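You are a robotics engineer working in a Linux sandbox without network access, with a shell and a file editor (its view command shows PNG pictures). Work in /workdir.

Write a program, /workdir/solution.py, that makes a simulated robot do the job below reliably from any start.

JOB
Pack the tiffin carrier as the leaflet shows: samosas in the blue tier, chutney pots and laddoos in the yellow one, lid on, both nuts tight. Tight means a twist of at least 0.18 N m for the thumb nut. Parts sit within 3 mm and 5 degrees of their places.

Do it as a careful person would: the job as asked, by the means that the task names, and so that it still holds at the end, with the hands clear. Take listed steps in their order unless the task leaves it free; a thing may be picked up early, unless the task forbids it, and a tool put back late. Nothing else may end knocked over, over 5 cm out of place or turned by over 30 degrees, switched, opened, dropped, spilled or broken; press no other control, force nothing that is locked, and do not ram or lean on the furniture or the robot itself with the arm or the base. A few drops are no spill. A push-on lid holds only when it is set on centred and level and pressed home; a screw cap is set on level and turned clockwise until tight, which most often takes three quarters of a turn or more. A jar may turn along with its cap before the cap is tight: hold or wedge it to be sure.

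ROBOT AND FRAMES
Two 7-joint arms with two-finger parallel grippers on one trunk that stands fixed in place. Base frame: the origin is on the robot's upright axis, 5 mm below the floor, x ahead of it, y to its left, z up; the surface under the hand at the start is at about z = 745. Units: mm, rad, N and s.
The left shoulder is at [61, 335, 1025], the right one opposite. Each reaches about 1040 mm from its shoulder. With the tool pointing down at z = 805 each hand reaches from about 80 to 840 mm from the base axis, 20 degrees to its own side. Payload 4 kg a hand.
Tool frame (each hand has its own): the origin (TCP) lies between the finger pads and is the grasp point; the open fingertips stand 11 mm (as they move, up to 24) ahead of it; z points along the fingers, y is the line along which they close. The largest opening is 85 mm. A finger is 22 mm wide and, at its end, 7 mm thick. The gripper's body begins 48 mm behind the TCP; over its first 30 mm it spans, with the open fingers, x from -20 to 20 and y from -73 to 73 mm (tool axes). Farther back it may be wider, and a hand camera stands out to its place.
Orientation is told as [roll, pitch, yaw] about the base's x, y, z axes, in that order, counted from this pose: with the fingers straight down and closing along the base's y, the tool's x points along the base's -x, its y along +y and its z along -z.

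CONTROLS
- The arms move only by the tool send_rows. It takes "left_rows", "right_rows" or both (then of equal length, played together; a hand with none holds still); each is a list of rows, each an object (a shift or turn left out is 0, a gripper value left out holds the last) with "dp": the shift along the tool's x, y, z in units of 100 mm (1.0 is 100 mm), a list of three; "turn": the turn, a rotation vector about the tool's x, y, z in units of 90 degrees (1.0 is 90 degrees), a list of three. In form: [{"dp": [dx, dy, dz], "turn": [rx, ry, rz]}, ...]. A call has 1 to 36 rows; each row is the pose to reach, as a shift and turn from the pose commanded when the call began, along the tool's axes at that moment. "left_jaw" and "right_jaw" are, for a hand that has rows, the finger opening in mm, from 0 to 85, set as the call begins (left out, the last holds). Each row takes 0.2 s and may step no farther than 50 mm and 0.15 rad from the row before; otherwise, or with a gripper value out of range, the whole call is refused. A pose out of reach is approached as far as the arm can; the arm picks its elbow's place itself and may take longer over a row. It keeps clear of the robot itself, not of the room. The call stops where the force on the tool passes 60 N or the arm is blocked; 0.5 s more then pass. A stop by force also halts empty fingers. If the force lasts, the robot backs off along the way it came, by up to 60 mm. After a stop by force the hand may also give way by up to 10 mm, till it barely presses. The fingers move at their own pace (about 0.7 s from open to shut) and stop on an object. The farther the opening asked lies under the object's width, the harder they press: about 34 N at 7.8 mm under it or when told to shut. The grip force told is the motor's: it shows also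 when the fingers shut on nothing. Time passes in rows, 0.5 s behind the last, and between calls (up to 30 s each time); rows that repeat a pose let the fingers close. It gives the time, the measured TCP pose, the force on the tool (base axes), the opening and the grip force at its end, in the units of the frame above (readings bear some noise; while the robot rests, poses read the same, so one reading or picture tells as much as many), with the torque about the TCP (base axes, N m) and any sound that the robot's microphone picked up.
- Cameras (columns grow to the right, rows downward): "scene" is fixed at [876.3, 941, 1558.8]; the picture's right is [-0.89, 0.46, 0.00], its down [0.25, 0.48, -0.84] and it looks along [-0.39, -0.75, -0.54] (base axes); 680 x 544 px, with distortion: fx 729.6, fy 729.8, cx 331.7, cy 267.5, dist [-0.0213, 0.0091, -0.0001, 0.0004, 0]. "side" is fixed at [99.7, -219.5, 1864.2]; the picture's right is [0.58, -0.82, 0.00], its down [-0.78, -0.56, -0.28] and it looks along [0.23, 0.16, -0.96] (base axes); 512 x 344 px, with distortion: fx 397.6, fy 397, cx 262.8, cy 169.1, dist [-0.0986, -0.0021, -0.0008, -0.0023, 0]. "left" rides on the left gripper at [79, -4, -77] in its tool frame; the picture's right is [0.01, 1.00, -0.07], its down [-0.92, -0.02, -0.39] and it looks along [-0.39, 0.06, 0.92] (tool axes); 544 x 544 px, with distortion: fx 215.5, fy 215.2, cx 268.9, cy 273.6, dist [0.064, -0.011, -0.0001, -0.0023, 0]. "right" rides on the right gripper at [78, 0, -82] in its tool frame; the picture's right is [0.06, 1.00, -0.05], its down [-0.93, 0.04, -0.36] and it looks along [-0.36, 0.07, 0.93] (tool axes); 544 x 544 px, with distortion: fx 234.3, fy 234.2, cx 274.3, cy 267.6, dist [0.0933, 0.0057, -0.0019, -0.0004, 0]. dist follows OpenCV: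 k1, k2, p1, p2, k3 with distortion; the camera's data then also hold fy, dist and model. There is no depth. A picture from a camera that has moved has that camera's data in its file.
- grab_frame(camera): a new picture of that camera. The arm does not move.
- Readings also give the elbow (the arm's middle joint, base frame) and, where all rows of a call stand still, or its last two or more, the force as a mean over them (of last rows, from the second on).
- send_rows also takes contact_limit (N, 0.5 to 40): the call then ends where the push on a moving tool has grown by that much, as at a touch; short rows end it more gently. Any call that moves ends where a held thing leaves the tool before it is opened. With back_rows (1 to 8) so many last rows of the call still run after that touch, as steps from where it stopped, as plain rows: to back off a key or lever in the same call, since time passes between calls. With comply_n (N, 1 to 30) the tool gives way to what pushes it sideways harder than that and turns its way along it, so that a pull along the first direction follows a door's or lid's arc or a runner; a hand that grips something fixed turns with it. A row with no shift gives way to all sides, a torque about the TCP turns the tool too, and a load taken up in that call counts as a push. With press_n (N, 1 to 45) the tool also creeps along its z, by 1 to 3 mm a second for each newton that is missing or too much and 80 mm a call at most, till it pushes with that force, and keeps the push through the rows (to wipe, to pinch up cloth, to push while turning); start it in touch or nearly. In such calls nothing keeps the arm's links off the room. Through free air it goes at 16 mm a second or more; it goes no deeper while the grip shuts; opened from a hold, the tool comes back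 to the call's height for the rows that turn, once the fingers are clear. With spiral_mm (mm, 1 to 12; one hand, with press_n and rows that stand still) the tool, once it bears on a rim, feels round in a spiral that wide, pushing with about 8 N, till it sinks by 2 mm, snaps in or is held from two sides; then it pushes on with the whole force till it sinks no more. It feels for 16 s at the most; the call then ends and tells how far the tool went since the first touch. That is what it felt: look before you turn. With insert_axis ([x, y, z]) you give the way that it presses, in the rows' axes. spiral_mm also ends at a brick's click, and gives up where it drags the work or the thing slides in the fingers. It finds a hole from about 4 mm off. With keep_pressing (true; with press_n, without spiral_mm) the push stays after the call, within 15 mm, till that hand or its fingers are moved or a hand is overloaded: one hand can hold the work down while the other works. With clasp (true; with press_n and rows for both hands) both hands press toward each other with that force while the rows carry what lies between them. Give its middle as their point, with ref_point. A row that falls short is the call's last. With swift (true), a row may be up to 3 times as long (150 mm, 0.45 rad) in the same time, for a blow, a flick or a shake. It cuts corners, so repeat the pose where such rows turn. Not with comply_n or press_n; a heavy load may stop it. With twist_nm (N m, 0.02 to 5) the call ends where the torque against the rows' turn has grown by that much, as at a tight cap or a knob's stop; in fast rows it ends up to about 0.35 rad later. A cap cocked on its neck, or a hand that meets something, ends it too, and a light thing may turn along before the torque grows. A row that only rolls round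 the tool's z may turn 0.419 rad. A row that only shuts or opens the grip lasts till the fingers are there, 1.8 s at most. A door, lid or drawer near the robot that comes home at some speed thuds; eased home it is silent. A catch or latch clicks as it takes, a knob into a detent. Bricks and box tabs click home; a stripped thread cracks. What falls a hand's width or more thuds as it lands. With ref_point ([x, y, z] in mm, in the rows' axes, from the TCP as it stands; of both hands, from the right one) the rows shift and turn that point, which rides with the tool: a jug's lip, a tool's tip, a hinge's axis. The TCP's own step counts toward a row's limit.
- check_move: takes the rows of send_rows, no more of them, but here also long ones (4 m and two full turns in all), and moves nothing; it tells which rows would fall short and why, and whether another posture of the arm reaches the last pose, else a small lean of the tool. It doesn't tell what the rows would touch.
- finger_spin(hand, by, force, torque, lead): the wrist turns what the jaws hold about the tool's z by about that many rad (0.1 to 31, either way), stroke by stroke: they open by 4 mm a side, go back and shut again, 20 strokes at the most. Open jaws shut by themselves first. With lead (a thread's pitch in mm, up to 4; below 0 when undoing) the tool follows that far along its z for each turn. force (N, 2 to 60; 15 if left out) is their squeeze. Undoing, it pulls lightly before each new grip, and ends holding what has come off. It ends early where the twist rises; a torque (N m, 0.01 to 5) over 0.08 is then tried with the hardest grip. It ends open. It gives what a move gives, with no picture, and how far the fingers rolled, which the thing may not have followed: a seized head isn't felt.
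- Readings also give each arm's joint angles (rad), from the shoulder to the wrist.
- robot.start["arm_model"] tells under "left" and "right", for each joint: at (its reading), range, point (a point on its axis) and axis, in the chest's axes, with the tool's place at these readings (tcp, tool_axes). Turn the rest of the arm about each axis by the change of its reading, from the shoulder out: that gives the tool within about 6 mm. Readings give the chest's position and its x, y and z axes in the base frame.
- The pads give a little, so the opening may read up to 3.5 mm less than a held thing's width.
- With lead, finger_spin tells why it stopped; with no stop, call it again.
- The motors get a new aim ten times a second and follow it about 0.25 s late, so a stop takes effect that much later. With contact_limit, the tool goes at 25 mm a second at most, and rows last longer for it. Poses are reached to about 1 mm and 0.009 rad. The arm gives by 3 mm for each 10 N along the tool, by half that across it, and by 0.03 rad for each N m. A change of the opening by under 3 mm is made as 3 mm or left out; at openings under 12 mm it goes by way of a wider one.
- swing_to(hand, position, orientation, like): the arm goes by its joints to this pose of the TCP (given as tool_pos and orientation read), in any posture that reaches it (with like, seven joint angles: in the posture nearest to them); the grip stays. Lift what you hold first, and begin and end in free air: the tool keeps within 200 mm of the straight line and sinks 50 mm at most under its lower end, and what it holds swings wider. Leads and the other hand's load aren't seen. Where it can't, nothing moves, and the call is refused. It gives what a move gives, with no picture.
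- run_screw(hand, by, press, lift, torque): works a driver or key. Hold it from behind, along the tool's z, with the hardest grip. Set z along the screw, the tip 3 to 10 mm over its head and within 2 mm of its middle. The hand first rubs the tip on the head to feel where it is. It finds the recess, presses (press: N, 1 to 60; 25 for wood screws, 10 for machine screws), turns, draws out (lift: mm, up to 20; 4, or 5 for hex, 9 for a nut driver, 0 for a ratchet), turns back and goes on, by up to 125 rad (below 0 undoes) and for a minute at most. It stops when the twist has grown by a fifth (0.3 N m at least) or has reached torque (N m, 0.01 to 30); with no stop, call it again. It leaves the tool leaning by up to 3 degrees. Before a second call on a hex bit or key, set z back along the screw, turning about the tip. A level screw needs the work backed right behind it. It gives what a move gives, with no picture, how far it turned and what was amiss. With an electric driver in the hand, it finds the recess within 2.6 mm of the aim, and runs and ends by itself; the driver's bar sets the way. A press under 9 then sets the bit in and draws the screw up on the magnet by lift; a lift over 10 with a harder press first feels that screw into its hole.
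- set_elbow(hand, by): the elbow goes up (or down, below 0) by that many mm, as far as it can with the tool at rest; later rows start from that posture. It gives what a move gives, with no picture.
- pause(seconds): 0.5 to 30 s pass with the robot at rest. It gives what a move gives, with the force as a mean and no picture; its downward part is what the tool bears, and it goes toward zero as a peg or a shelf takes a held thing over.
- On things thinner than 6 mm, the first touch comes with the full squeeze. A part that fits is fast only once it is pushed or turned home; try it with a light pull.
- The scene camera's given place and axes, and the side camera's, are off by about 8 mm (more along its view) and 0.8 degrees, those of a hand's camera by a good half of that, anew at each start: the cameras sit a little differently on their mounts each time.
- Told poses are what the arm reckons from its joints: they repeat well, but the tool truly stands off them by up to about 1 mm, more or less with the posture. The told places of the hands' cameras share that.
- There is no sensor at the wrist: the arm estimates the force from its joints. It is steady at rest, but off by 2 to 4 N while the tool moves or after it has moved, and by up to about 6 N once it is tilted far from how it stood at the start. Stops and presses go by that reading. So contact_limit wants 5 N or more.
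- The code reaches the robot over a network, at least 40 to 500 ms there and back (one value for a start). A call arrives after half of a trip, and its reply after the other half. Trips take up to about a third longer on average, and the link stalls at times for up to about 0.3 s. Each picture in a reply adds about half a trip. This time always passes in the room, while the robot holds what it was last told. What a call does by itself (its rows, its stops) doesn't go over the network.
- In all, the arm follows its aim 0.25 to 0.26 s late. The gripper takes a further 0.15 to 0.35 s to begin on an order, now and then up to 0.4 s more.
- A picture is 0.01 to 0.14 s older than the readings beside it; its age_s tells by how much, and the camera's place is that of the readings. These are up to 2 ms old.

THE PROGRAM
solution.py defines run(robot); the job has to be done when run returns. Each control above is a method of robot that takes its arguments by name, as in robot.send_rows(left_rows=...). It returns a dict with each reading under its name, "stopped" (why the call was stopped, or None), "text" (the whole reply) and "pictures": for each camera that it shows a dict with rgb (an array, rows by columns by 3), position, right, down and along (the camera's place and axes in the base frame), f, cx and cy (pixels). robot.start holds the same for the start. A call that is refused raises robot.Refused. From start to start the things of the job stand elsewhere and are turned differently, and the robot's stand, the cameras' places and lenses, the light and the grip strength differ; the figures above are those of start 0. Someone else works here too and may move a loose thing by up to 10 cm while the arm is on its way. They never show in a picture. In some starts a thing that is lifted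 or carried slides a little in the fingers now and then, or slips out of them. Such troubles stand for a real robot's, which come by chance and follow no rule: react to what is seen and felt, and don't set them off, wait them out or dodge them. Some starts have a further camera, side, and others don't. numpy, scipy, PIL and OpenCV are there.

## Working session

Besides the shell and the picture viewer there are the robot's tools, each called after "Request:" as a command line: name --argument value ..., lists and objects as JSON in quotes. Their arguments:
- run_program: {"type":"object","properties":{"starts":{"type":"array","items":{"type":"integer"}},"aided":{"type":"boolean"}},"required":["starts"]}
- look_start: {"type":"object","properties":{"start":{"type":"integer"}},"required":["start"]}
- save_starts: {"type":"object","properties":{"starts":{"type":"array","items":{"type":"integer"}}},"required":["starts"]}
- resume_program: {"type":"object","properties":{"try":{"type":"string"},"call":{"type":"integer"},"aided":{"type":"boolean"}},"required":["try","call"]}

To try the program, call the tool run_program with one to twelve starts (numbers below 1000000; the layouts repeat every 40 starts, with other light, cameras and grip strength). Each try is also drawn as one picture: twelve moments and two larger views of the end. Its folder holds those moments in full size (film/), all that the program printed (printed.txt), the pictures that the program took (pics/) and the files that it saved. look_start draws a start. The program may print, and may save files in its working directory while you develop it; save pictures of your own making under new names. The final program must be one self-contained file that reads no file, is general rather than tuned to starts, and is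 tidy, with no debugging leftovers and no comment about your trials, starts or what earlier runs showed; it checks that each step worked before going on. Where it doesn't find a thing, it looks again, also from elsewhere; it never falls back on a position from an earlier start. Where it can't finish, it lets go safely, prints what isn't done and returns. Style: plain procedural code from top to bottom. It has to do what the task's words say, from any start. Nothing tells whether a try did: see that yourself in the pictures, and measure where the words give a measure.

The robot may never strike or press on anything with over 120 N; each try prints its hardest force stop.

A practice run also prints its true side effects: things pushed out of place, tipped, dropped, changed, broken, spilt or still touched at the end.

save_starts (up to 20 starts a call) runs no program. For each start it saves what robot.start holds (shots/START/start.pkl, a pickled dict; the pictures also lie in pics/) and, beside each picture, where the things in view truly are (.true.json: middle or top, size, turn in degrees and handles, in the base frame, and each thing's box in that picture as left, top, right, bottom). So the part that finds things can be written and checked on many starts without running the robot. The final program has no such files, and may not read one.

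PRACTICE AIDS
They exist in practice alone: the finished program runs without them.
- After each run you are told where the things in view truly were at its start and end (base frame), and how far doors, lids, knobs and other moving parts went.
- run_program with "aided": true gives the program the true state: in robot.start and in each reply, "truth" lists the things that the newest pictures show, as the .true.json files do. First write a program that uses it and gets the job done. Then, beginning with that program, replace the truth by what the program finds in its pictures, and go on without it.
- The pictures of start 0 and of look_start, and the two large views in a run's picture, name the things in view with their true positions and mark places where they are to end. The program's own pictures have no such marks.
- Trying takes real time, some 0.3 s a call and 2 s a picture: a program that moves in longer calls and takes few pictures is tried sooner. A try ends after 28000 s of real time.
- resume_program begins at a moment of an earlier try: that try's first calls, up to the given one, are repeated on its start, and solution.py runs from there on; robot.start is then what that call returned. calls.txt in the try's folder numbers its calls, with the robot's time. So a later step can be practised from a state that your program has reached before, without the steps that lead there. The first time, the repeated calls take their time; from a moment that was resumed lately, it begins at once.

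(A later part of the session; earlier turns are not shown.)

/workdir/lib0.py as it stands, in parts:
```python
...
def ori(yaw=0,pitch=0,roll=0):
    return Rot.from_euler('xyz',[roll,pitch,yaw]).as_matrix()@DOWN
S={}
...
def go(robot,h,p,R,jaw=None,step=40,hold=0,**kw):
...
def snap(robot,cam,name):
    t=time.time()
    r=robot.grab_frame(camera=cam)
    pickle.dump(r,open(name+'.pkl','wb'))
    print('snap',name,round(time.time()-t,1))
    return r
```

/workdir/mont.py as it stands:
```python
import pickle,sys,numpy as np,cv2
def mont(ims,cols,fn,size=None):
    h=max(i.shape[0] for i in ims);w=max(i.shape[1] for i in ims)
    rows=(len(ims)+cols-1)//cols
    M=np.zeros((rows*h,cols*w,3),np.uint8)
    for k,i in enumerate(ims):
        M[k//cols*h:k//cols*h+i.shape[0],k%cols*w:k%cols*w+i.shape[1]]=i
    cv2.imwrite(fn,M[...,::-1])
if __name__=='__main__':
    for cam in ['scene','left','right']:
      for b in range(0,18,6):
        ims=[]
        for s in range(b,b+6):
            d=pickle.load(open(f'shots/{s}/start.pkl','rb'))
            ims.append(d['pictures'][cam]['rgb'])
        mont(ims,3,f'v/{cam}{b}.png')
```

View /workdir/v/a.png

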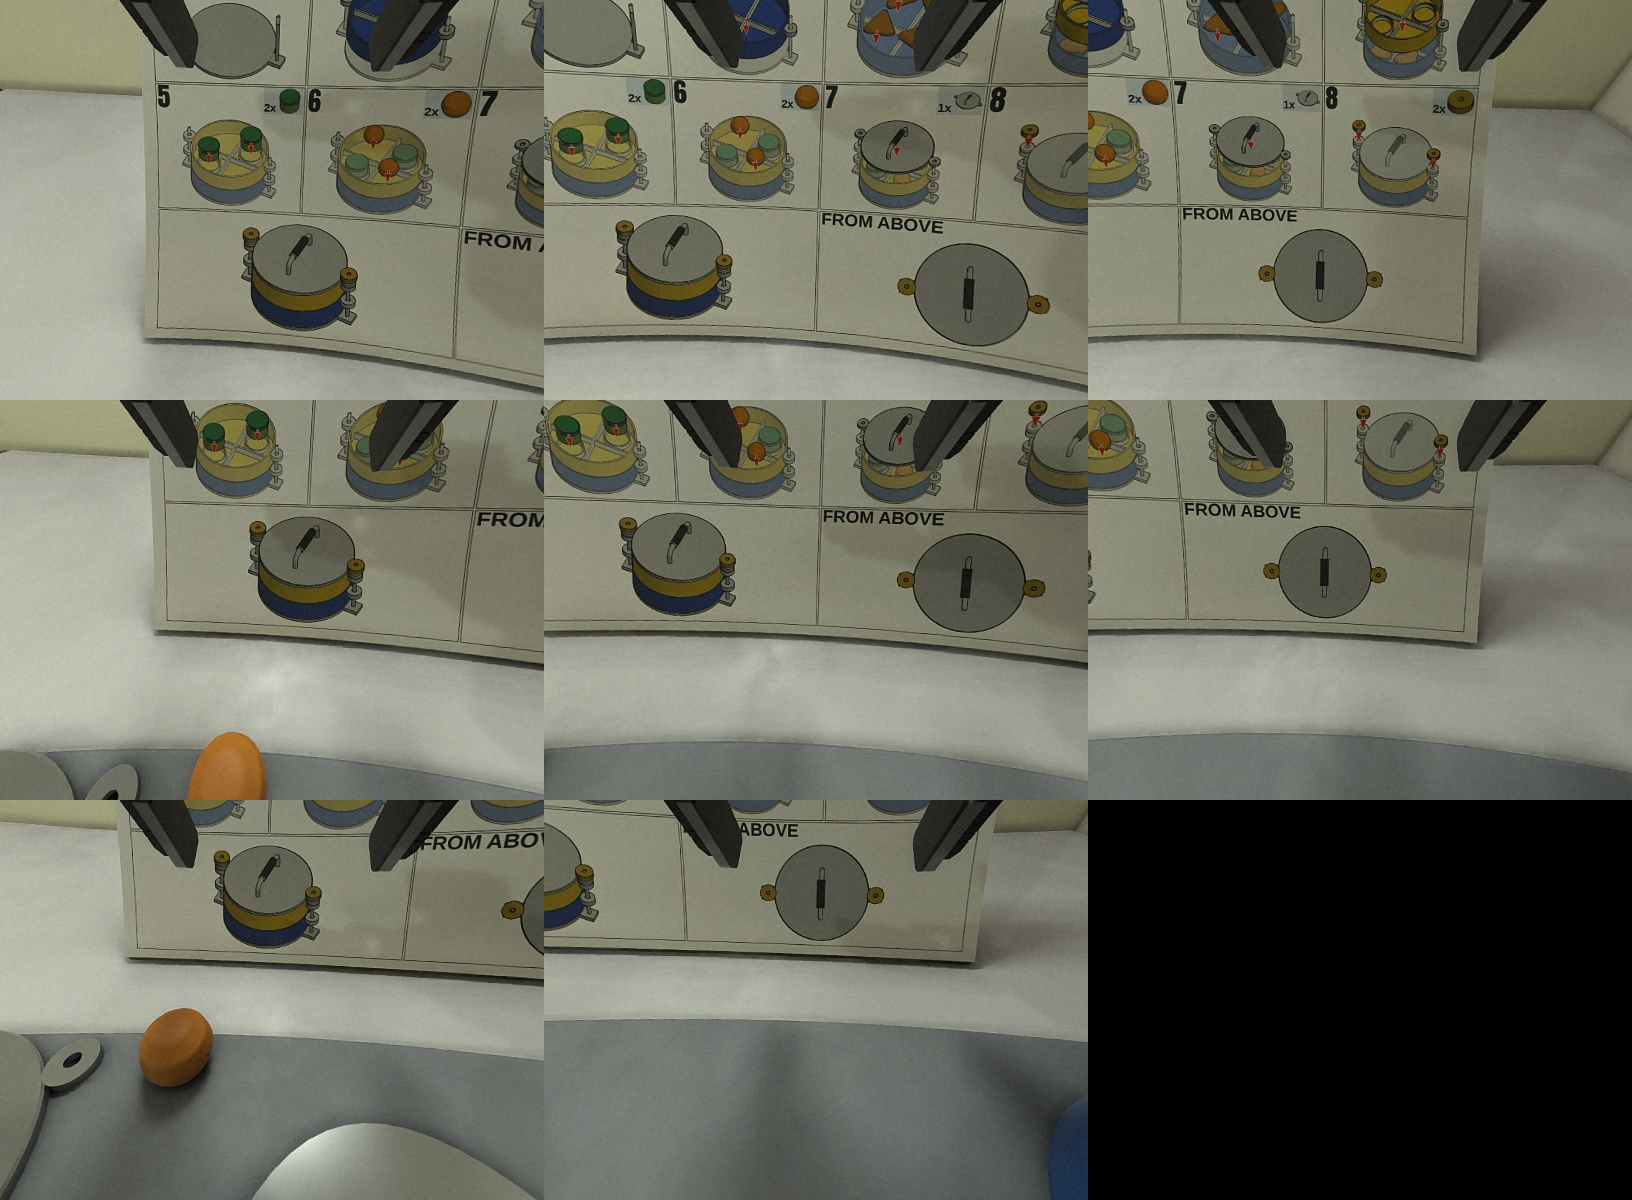

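View /workdir/v/b.png

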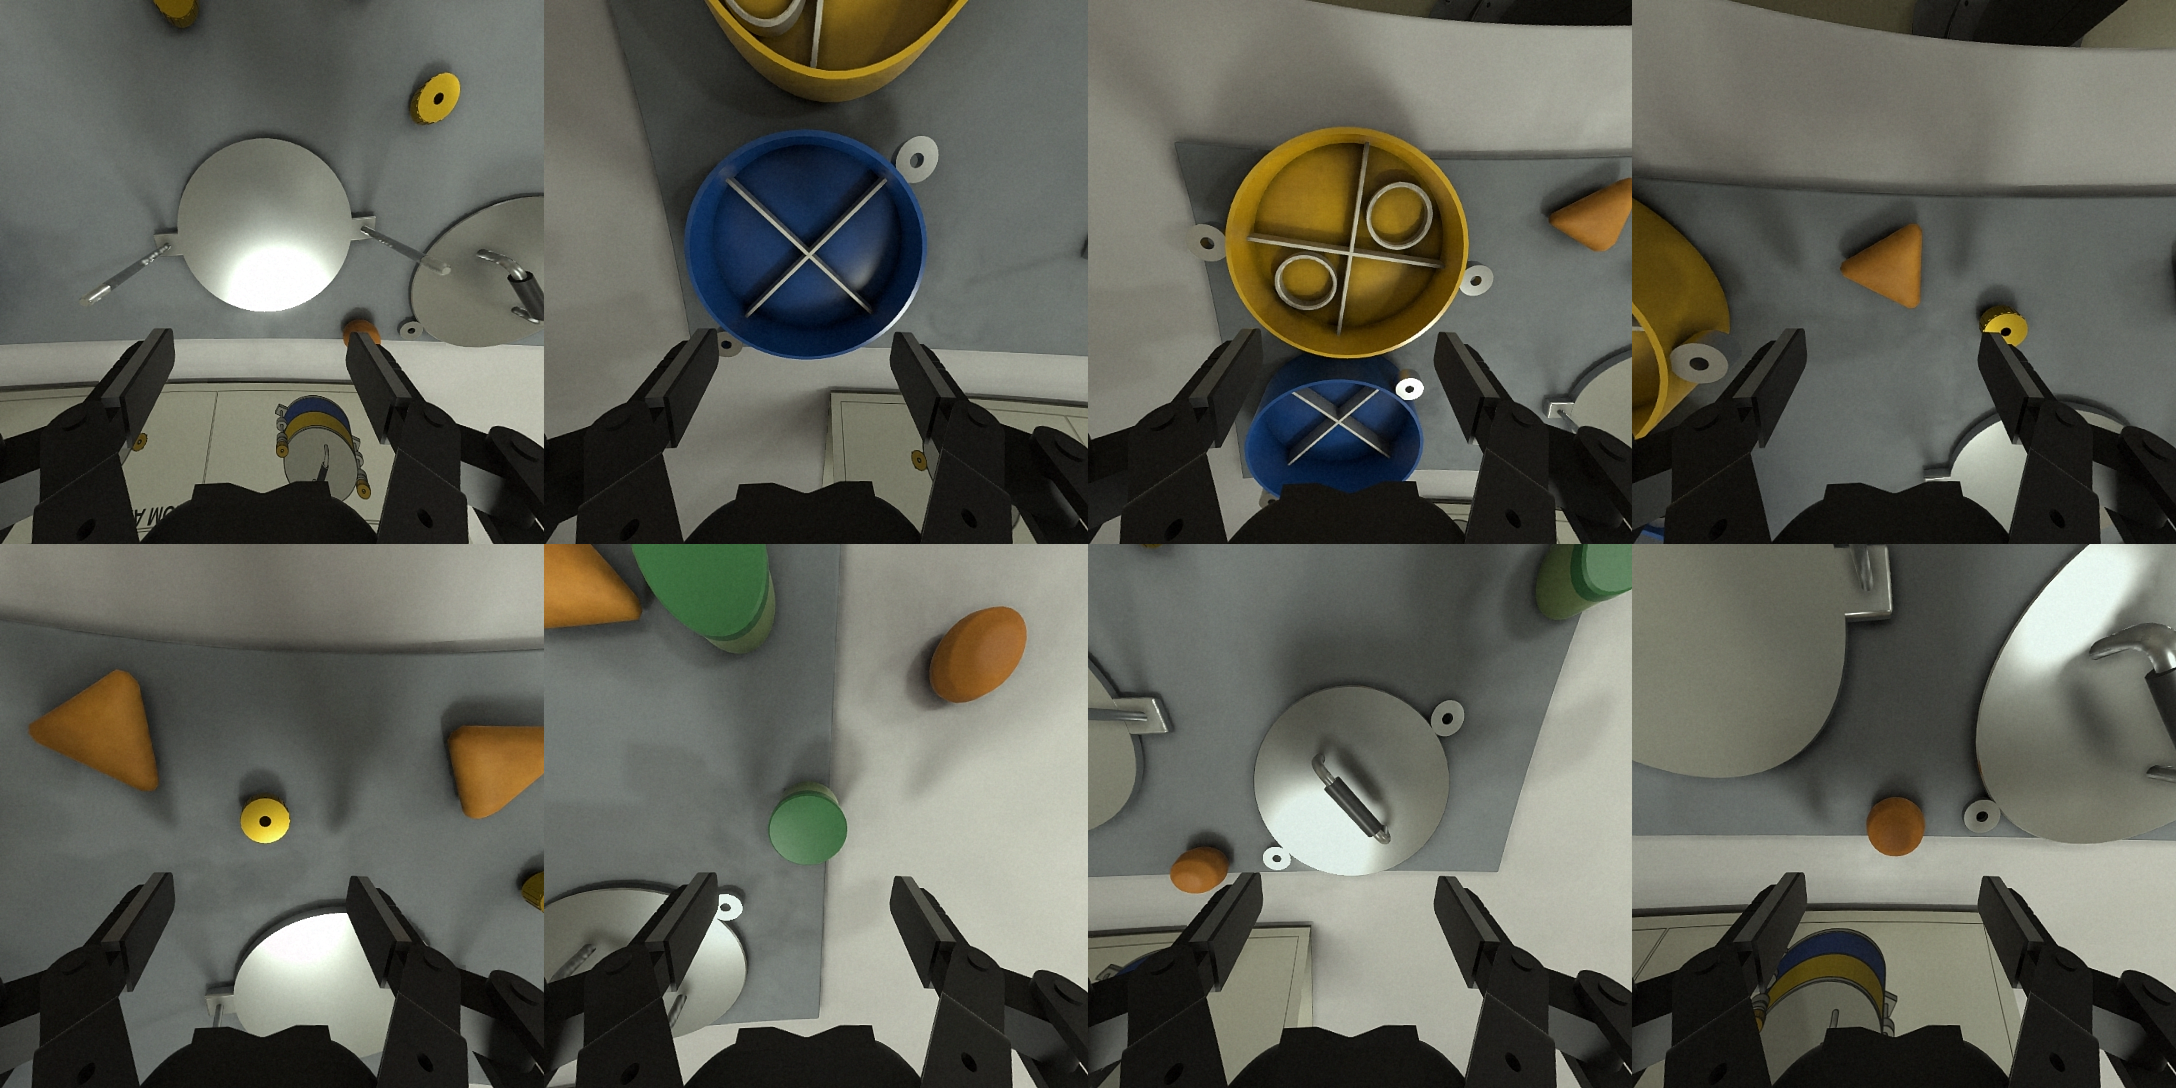

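```bash
cd /workdir; cat lib0.py > solution.py; cat >> solution.py <<'E'
def run(robot):
    S['r']=robot.start
    h='right'
    go(robot,'left',[400,380,1040],ori())
    go(robot,h,[600,-200,1040],ori(0,-1.1))
    i=0
    for (x,z,ys) in [(795,985,[-10,-100,-215,-230,-320]),(785,970,[-240,-200]),(745,895,[-110,-90,-10,0]),(740,890,[-130,-110])]:
        for y in ys:
            go(robot,h,[x,y,z],ori(0,-1.1 if z>900 else -0.95),contact_limit=6)
            snap(robot,h,f'leaf{i}'); i+=1
    go(robot,h,[600,-122,980],ori(0,-0.95))
    for n,p in dict(rod=[500,-35,880],rod2=[520,-208,885],blue=[545,-426,835],blue2=[480,-370,835],yellow=[370,-422,835],yellow2=[370,-330,830],sam=[340,-248,810],nut=[385,-181,805],pot=[330,178,815],lid=[545,97,830],lad=[345,292,805]).items():
        go(robot,h,[p[0],p[1],940],ori(0,-0.8))
        go(robot,h,p,ori(0,-0.8),contact_limit=6)
        snap(robot,h,n)
        go(robot,h,[p[0],p[1],940],ori(0,-0.8))
E
```

```text
(no output)
```

Request:
run_program --starts '[0]' --aided true

```text
start 0: the program ran to its end; ended at 114 s after 73 calls; force stops 0; side effects: none; picture: runs/003_start0/film.png
truly, at the start (base frame, mm): tiffin frame middle [513.0, -122.0, 806.0], turned -82.0 degrees; blue tier middle [537.0, -426.0, 772.0], turned -41.0 degrees; yellow tier middle [366.0, -422.0, 772.0], turned 84.0 degrees; samosa middle [333.0, 4.0, 763.0], turned -77.0 degrees; samosa middle [344.0, -71.0, 763.0], turned -90.0 degrees; samosa middle [323.0, 114.0, 763.0], turned -137.0 degrees; samosa middle [339.0, -248.0, 763.0], turned -57.0 degrees; chutney pot middle [416.0, 216.0, 768.0], turned 120.0 degrees; laddoo middle [334.0, 292.0, 760.0], turned -80.0 degrees; chutney pot middle [316.0, 178.0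, 768.0], turned -73.0 degrees; laddoo middle [611.0, -20.0, 768.0], turned 145.0 degrees; tiffin lid middle [548.0, 97.0, 772.0], turned -47.0 degrees; thumb nut middle [411.0, -9.0, 760.0], turned 142.0 degrees; thumb nut middle [371.0, -181.0, 760.0], turned -52.0 degrees; grey pastry board middle [461.0, -151.0, 749.0], turned -89.0 degrees; tiffin carrier leaflet middle [795.0, -168.0, 889.0], turned -90.0 degrees
truly, at the end (base frame, mm): tiffin frame middle [513.0, -122.0, 806.0], turned -82.0 degrees; blue tier middle [537.0, -426.0, 772.0], turned -41.0 degrees; yellow tier middle [366.0, -422.0, 772.0], turned 84.0 degrees; samosa middle [333.0, 4.0, 763.0], turned -77.0 degrees; samosa middle [344.0, -71.0, 763.0], turned -90.0 degrees; samosa middle [323.0, 114.0, 763.0], turned -137.0 degrees; samosa middle [339.0, -248.0, 763.0], turned -57.0 degrees; chutney pot middle [416.0, 216.0, 768.0], turned 120.0 degrees; laddoo middle [334.0, 292.0, 760.0], turned -80.0 degrees; chutney pot middle [316.0, 178.0, 768.0], turned -73.0 degrees; laddoo middle [611.0, -20.0, 768.0], turned 145.0 degrees; tiffin lid middle [548.0, 97.0, 772.0], turned -47.0 degrees; thumb nut middle [411.0, -9.0, 760.0], turned 142.0 degrees; thumb nut middle [371.0, -181.0, 760.0], turned -52.0 degrees
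 0.0] w 85.2 0.1 None [] 87.8 0.8
right go [ 370 -422  835] err [ 97.7  44.7 104.2] [0.002 0.006 0.001] F [1.3, 0.0, 0.9] w 85.2 0.0 None [] 88.6 0.5
snap yellow 0.5
right go [ 370 -422  940] err [94.5 42.7  0.4] [ 0.005  0.013 -0.   ] F [2.1, 0.4, 1.0] w 85.2 0.0 None [] 89.5 0.5
right go [ 370 -330  940] err [ 93.2 -48.4   1.1] [0.006 0.013 0.001] F [0.9, -0.2, 0.8] w 85.2 0.0 None [] 90.3 0.5
right go [ 370 -330  830] err [ 92.7 -47.9 110.3] [0.002 0.025 0.   ] F [0.2, -0.5, 0.2] w 85.2 0.1 None [] 91.1 0.5
snap yellow2 0.6
right go [ 370 -330  940] err [ 91.  -46.9   0.9] [0.002 0.025 0.   ] F [-0.7, -0.3, 0.8] w 85.2 0.0 None [] 92.0 0.5
right go [ 340 -248  940] err [ 119.6 -127.1    0.8] [0.002 0.025 0.   ] F [-0.5, -0.1, 1.6] w 85.2 0.1 None [] 92.8 0.7
right go [ 340 -248  810] err [ 119.3 -125.7  130.2] [0.006 0.034 0.001] F [-1.0, -1.1, 1.1] w 85.2 0.1 None [] 93.6 0.5
snap sam 0.5
right go [ 340 -248  940] err [ 118.5 -123.2    1.2] [0.006 0.034 0.001] F [-0.4, -1.3, 1.6] w 85.2 0.2 None [] 94.5 0.5
right go [ 385 -181  940] err [  72.2 -185.3    2.2] [0.006 0.034 0.001] F [0.9, -2.1, 2.2] w 85.2 0.1 None [] 95.3 0.5
right go [ 385 -181  805] err [  72.5 -183.   136.3] [0.01  0.041 0.001] F [0.4, -1.2, 1.4] w 85.2 0.0 None [] 96.1 0.5
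snap nut 0.5
right go [ 385 -181  940] err [  69.9 -174.2    2.3] [0.002 0.046 0.   ] F [1.1, -1.1, 1.3] w 85.2 0.0 None [] 97.0 0.5
right go [330 178 940] err [ 124.6 -523.5    2.5] [0.007 0.053 0.001] F [1.2, -0.4, -0.4] w 85.2 0.0 None [] 97.8 0.5
right go [330 178 815] err [ 123.3 -514.7  126.8] [0.007 0.053 0.002] F [1.5, -3.0, -0.2] w 85.2 0.0 None [] 98.8 0.8
snap pot 0.5
right go [330 178 940] err [ 120.5 -496.7    3. ] [0.003 0.065 0.001] F [0.4, -2.0, 0.0] w 85.2 0.0 None [] 99.7 0.5
right go [545  97 940] err [-2.6  1.3  1.4] [ 0.001 -0.003  0.006] F [1.6, -3.2, -0.5] w 85.2 0.1 None [] 102.7 1.6
right go [545  97 830] err [0.6 0.3 0.2] [ 0.003 -0.005 -0.001] F [0.9, -1.0, 1.4] w 85.2 0.0 None [] 107.7 2.6
snap lid 0.7
right go [545  97 940] err [ 0.1 -0.2  0.8] [0.003 0.004 0.003] F [-0.1, -0.8, -0.1] w 85.2 0.1 None [] 109.2 0.8
right go [345 292 940] err [ 1.5  0.3 -1.2] [-0.003  0.004 -0.006] F [1.8, -0.8, -0.1] w 85.2 0.1 None [] 111.2 1.2
right go [345 292 805] err [ 9.000e-01 -1.000e-01  1.017e+02] [-0.003  0.004 -0.004] F [1.5, -0.9, -0.2] w 85.2 0.0 None [] 113.2 1.2
snap lad 0.5
right go [345 292 940] err [-0.1 -0.3  0.3] [ 0.    -0.006  0.005] F [0.4, -0.8, -0.1] w 85.2 0.1 None [] 114.2 0.5
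```

```bash
cd /workdir; grep -v snap runs/003_start0/printed.txt | head -33 | cut -c1-150; python3 - <<'E'
import pickle,cv2
from mont import mont
d='runs/003_start0/'
L=lambda n: pickle.load(open(d+n+'.pkl','rb'))['pictures']['right']['rgb']
mont([L(f'leaf{i}')[:400][::-1,::-1] for i in range(12)],4,'v/a.png')
mont([L(n)[:400][::-1,::-1] for n in 'rod rod2 blue blue2 yellow lid'.split()],3,'v/b.png')
E
tail -5 runs/003_start0/calls.txt | cut -c1-400
```

```text
left go [ 400  380 1040] err [ 0.  -0.1 -0.2] [-0.003 -0.002 -0.   ] F [0.2, -0.4, 0.4] w 85.2 0.0 None [] 2.7 1.6
right go [ 600 -200 1040] err [-0.2  0.6 -0.6] [-0.002  0.002  0.001] F [1.0, -1.2, 0.5] w 85.2 0.0 None [] 5.8 1.7
right go [795 -10 985] err [-0.6 -0.1  0.4] [ 0.004 -0.001  0.001] F [2.4, -0.3, -1.1] w 85.2 0.0 None [] 17.5 6.9
right go [ 795 -100  985] err [0.6 0.1 1.1] [-0.004  0.002  0.001] F [2.3, 0.1, 0.8] w 85.2 0.0 None [] 21.8 2.4
right go [ 795 -215  985] err [-0.3 -0.2 -0.2] [ 0.004 -0.003  0.001] F [2.2, -1.2, -0.1] w 85.2 0.1 None [] 27.1 2.9
right go [ 795 -230  985] err [ 0.1 -0.2  0.7] [-0.005 -0.    -0.002] F [0.5, -0.4, -0.6] w 85.2 0.0 None [] 28.5 0.7
right go [ 795 -320  985] err [-0.1  0.1 -0.9] [ 0.002 -0.003 -0.003] F [1.5, 0.7, -0.5] w 85.2 0.0 None [] 32.8 2.4
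right go [ 785 -240  970] err [-0.1  0.4 -0.4] [ 0.002 -0.003 -0.001] F [0.7, -0.4, -0.9] w 85.2 0.0 None [] 36.8 2.2
right go [ 785 -200  970] err [ 0.  -0.6  0.6] [-0.001  0.009 -0.002] F [1.5, -0.8, -1.9] w 85.2 0.0 None [] 39.1 1.3
right go [ 745 -110  895] err [-0.1 -0.5 -0.3] [-0.004 -0.003  0.001] F [0.3, -0.4, 1.2] w 85.2 0.1 None [] 44.8 3.2
right go [745 -90 895] err [0.2 0.7 0.3] [-0.     0.002  0.002] F [1.1, -0.7, -1.2] w 85.2 0.1 None [] 46.3 0.8
right go [745 -10 895] err [-0.6 -0.7  0. ] [-0.     0.002  0.002] F [0.7, -0.6, -0.5] w 85.2 0.1 None [] 50.2 2.2
right go [745   0 895] err [ 0.2  0.6 -0.1] [ 0.003 -0.005  0.002] F [0.9, 0.2, 0.9] w 85.2 0.0 None [] 51.5 0.7
right go [ 740 -130  890] err [-1.  -0.4  0.5] [ 0.003 -0.005  0.002] F [0.8, -0.1, -0.7] w 85.2 0.1 None [] 57.4 3.5
right go [ 740 -110  890] err [ 0.4  0.4 -0.4] [ 0.001  0.004 -0.005] F [3.3, -0.4, 0.2] w 85.2 0.1 None [] 59.0 0.9
right go [ 600 -122  980] err [ 0.3 -0.7  0.4] [-0.003 -0.     0.001] F [1.8, -1.2, 0.4] w 85.2 0.0 None [] 60.7 1.0
right go [500 -35 940] err [-0.3  1.2  0.1] [-0.001  0.004 -0.001] F [0.5, -0.2, -0.1] w 85.2 0.2 None [] 62.1 0.8
right go [500 -35 880] err [ 0.  -0.1  0.1] [-0.001  0.004  0.001] F [1.2, -0.5, -0.1] w 85.2 0.0 None [] 65.1 1.7
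right go [500 -35 940] err [ 0.3 -0.9  0.4] [ 0.003 -0.006 -0.   ] F [1.6, 0.2, -2.2] w 85.2 0.0 None [] 66.2 0.6
right go [ 520 -208  940] err [ 0.4  1.3 -0.5] [-0.001  0.002  0.001] F [1.7, 1.4, -0.3] w 85.2 0.1 None [] 68.5 1.2
right go [ 520 -208  885] err [-0.1 -1.2 -0.2] [-0.001  0.004  0.001] F [0.9, -1.0, 1.2] w 85.2 0.0 None [] 72.0 1.9
right go [ 520 -208  940] err [-0.8  0.3  0.7] [ 0.002 -0.008  0.   ] F [1.4, -0.1, -1.7] w 85.2 0.0 None [] 73.2 0.6
right go [ 545 -426  940] err [0.8 0.3 0. ] [-0.003  0.004  0.002] F [2.3, -1.0, 0.5] w 85.2 0.0 None [] 75.7 1.4
right go [ 545 -426  835] err [-0.5 -0.5 -0.1] [0.005 0.001 0.003] F [1.4, -0.5, 1.4] w 85.2 0.1 None [] 81.2 3.2
right go [ 545 -426  940] err [ 0.6  0.6 -0.1] [-0.001 -0.001 -0.005] F [1.5, -2.0, -0.2] w 85.2 0.0 None [] 82.7 0.9
right go [ 480 -370  940] err [-0.7 -0.6 -0.3] [-0.002 -0.003  0.003] F [0.4, -1.2, -0.4] w 85.2 0.2 None [] 83.9 0.7
right go [ 480 -370  835] err [ 0.7 -0.2 91. ] [-0.001  0.001  0.002] F [1.0, -1.6, 0.8] w 85.2 0.1 None [] 85.9 1.3
right go [ 480 -370  940] err [ 0.4 -0.2  0.4] [-0.     0.001  0.002] F [2.4, -0.6, -1.0] w 85.2 0.1 None [] 86.9 0.5
right go [ 370 -422  940] err [98.8 45.3  1. ] [0.001 0.006 0.001] F [1.6, -0.2, 0.0] w 85.2 0.1 None [] 87.8 0.8
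right go [ 370 -422  835] err [ 97.7  44.7 104.2] [0.002 0.006 0.001] F [1.3, 0.0, 0.9] w 85.2 0.0 None [] 88.6 0.5
right go [ 370 -422  940] err [94.5 42.7  0.4] [ 0.005  0.013 -0.   ] F [2.1, 0.4, 1.0] w 85.2 0.0 None [] 89.5 0.5
right go [ 370 -330  940] err [ 93.2 -48.4   1.1] [0.006 0.013 0.001] F [0.9, -0.2, 0.8] w 85.2 0.0 None [] 90.3 0.5
right go [ 370 -330  830] err [ 92.7 -47.9 110.3] [0.002 0.025 0.   ] F [0.2, -0.5, 0.2] w 85.2 0.1 None [] 91.1 0.5
69 109.2 s send_rows
70 111.2 s send_rows
71 113.2 s send_rows
72 113.3 s grab_frame
73 114.2 s send_rows
```

View /workdir/v/a.png

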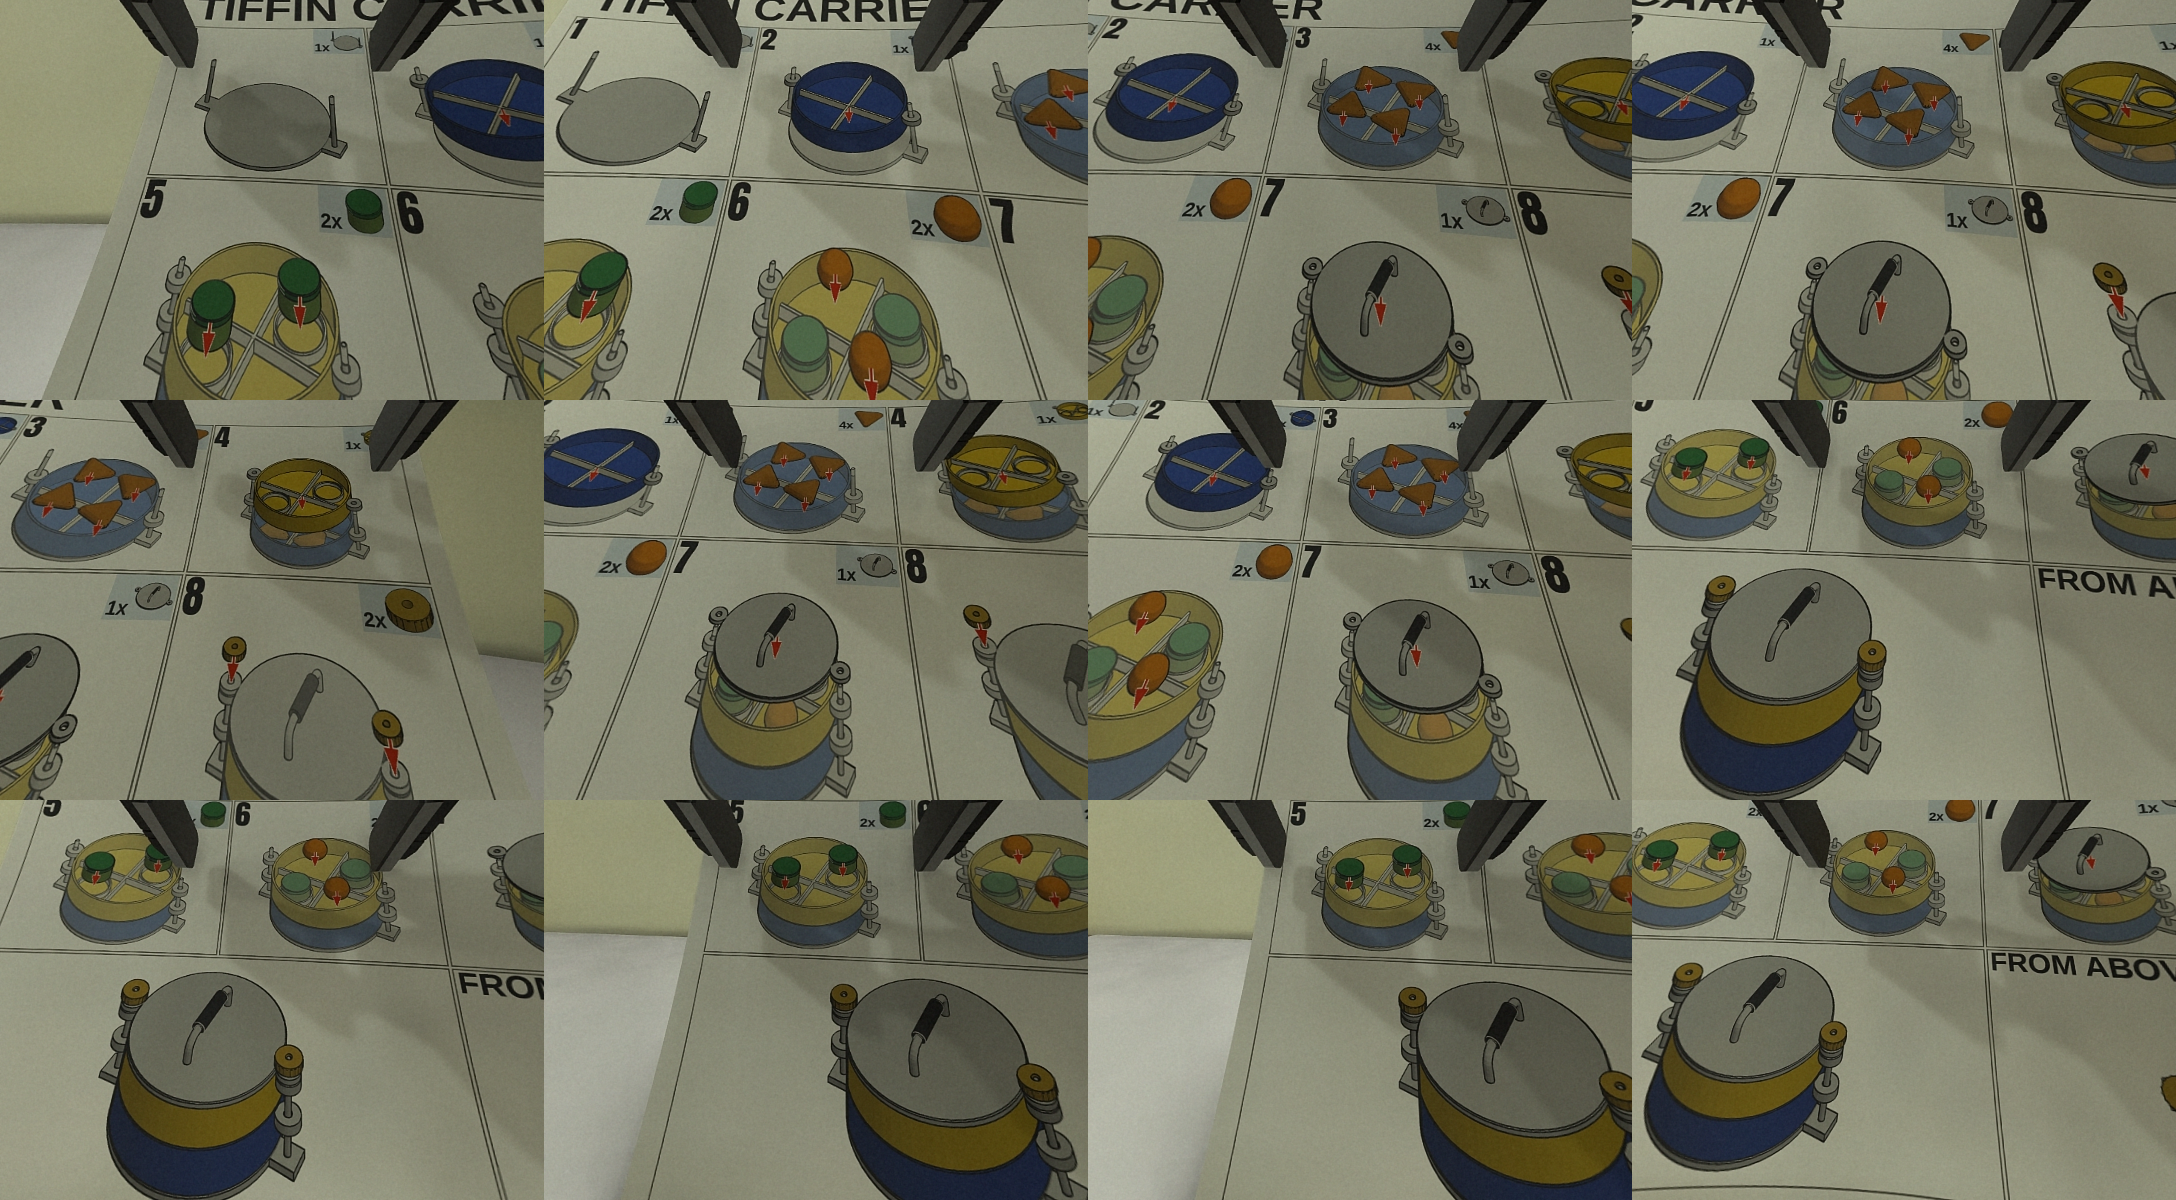

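View /workdir/v/b.png

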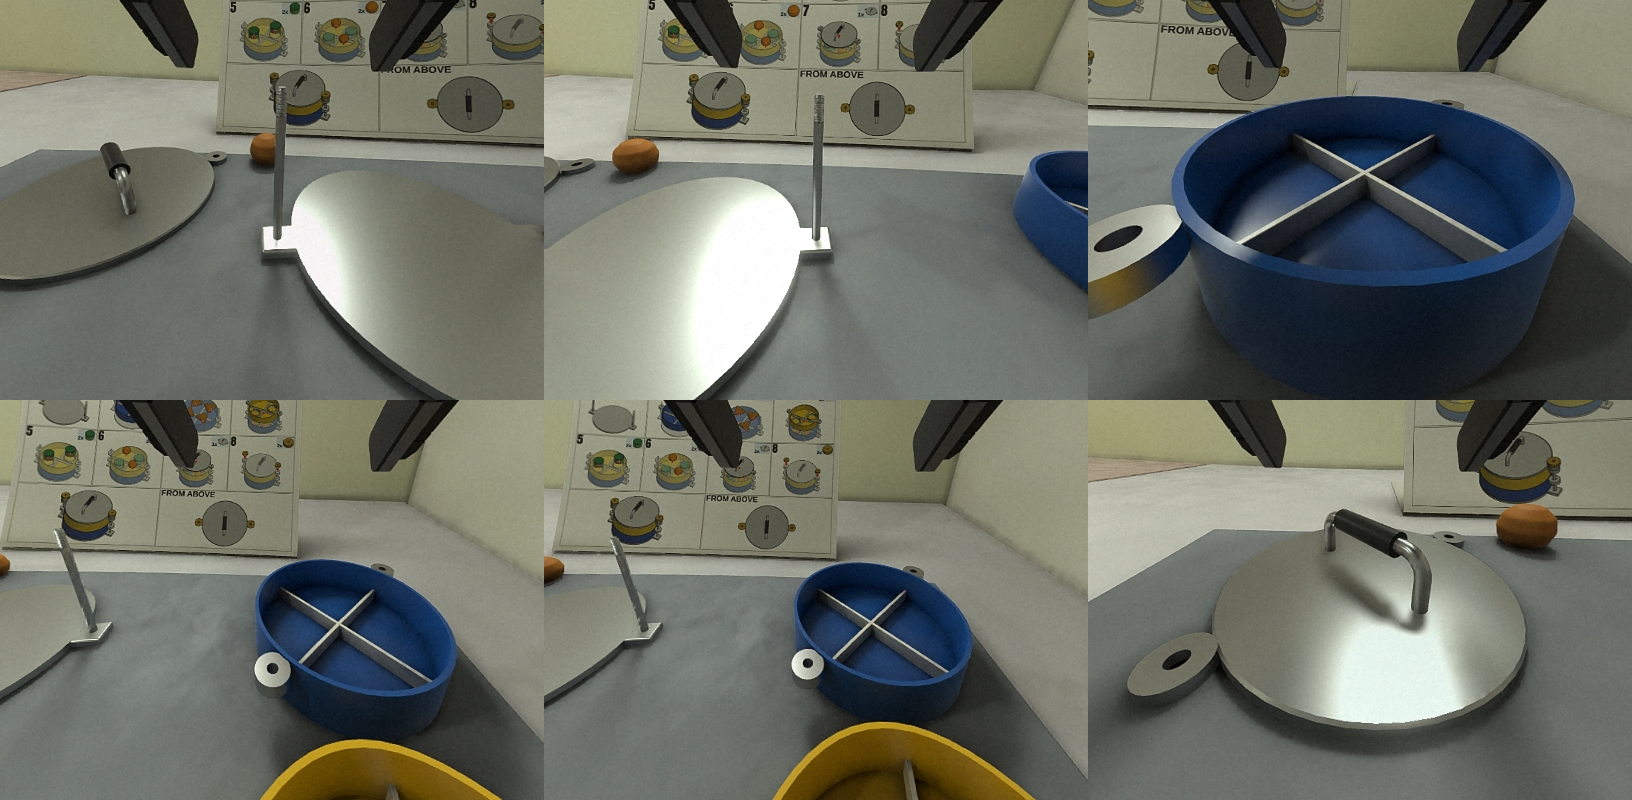

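```bash
cd /workdir; cat > cam.py <<'E'
import numpy as np, cv2, pickle
def axes(c): return np.array([c['right'],c['down'],c['along']],float)
def project(c,P):
    q=(np.asarray(P,float)-c['position'])@axes(c).T
    x=q[...,0]/q[...,2]; y=q[...,1]/q[...,2]
    k1,k2,p1,p2,k3=c['dist']; r=x*x+y*y; g=1+r*(k1+r*(k2+r*k3))
    return np.stack([c['f']*(x*g+2*p1*x*y+p2*(r+2*x*x))+c['cx'],c['fy']*(y*g+p1*(r+2*y*y)+2*p2*x*y)+c['cy']],-1)
def rays(c,uv):
    K=np.array([[c['f'],0,c['cx']],[0,c['fy'],c['cy']],[0,0,1.]])
    n=cv2.undistortPointsIter(np.asarray(uv,float).reshape(-1,1,2),K,np.array(c['dist'],float),None,None,(3,40,1e-9)).reshape(-1,2)
    return np.c_[n,np.ones(len(n))]@axes(c)
def onz(c,uv,z):
    d=rays(c,uv); return c['position']+d*((z-c['position'][2])/d[:,2])[:,None]
def sample(c,P,inter=cv2.INTER_CUBIC):
    uv=project(c,P).astype(np.float32)
    return cv2.remap(c['rgb'],uv[...,0],uv[...,1],inter)
def L(d,n,h='right'): return pickle.load(open(f'/workdir/runs/{d}/{n}.pkl','rb'))['pictures'][h]
E
python3 - <<'E'
from cam import *
from mont import mont
from scipy.optimize import least_squares
d='003_start0'
C=[L(d,f'leaf{i}') for i in range(13)]
sift=cv2.SIFT_create()
K=[sift.detectAndCompute(cv2.cvtColor(c['rgb'][:325],cv2.COLOR_RGB2GRAY),None) for c in C]
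P=[]
for a,b in [(0,1),(1,2),(2,4),(3,4),(5,6),(7,9),(8,10)]:
    m=cv2.BFMatcher().knnMatch(K[a][1],K[b][1],k=2)
    for x,y in m:
        if x.distance<0.6*y.distance:
            r1=rays(C[a],K[a][0][x.queryIdx].pt)[0]; r2=rays(C[b],K[b][0][x.trainIdx].pt)[0]
            t=np.linalg.lstsq(np.c_[r1,-r2],C[b]['position']-C[a]['position'],rcond=None)[0]
            p1=C[a]['position']+t[0]*r1;p2=C[b]['position']+t[1]*r2
            if np.linalg.norm(p1-p2)<2 and 30<t[0]<300: P.append((p1+p2)/2)
P=np.array(P);print(len(P))
f=least_squares(lambda q:(P[:,0]-(q[0]+q[1]*(P[:,1]+168)+q[2]*(P[:,2]-889))),[790,0,0.7],loss='cauchy');q=f.x;print(q,np.median(abs(f.fun)))
o=np.array([q[0],-168,889]);u=-np.array([q[1],1,0]);u/=np.linalg.norm(u);v=-np.array([q[2],0,1]);v-=u*(u@v);v/=np.linalg.norm(v)
def rect(c,u0,v0,w,res):
    a,b=np.meshgrid(np.arange(-w,w,res)+u0,np.arange(-w,w,res)+v0)
    return sample(c,o+a[...,None]*u+b[...,None]*v)
ims=[rect(C[i],u0,v0,55,.14) for i,u0,v0 in [(2,55,-75),(3,55,-75),(1,-55,20),(7,-55,20)]]
mont([np.clip(i*1.7,0,255).astype(np.uint8) for i in ims],2,'v/a.png')
pickle.dump((o,u,v),open('plane.pkl','wb'))
E
```

```text
132
[ 7.74624055e+02 -1.72646407e-02  5.66834178e-01] 0.6645148142789594
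```

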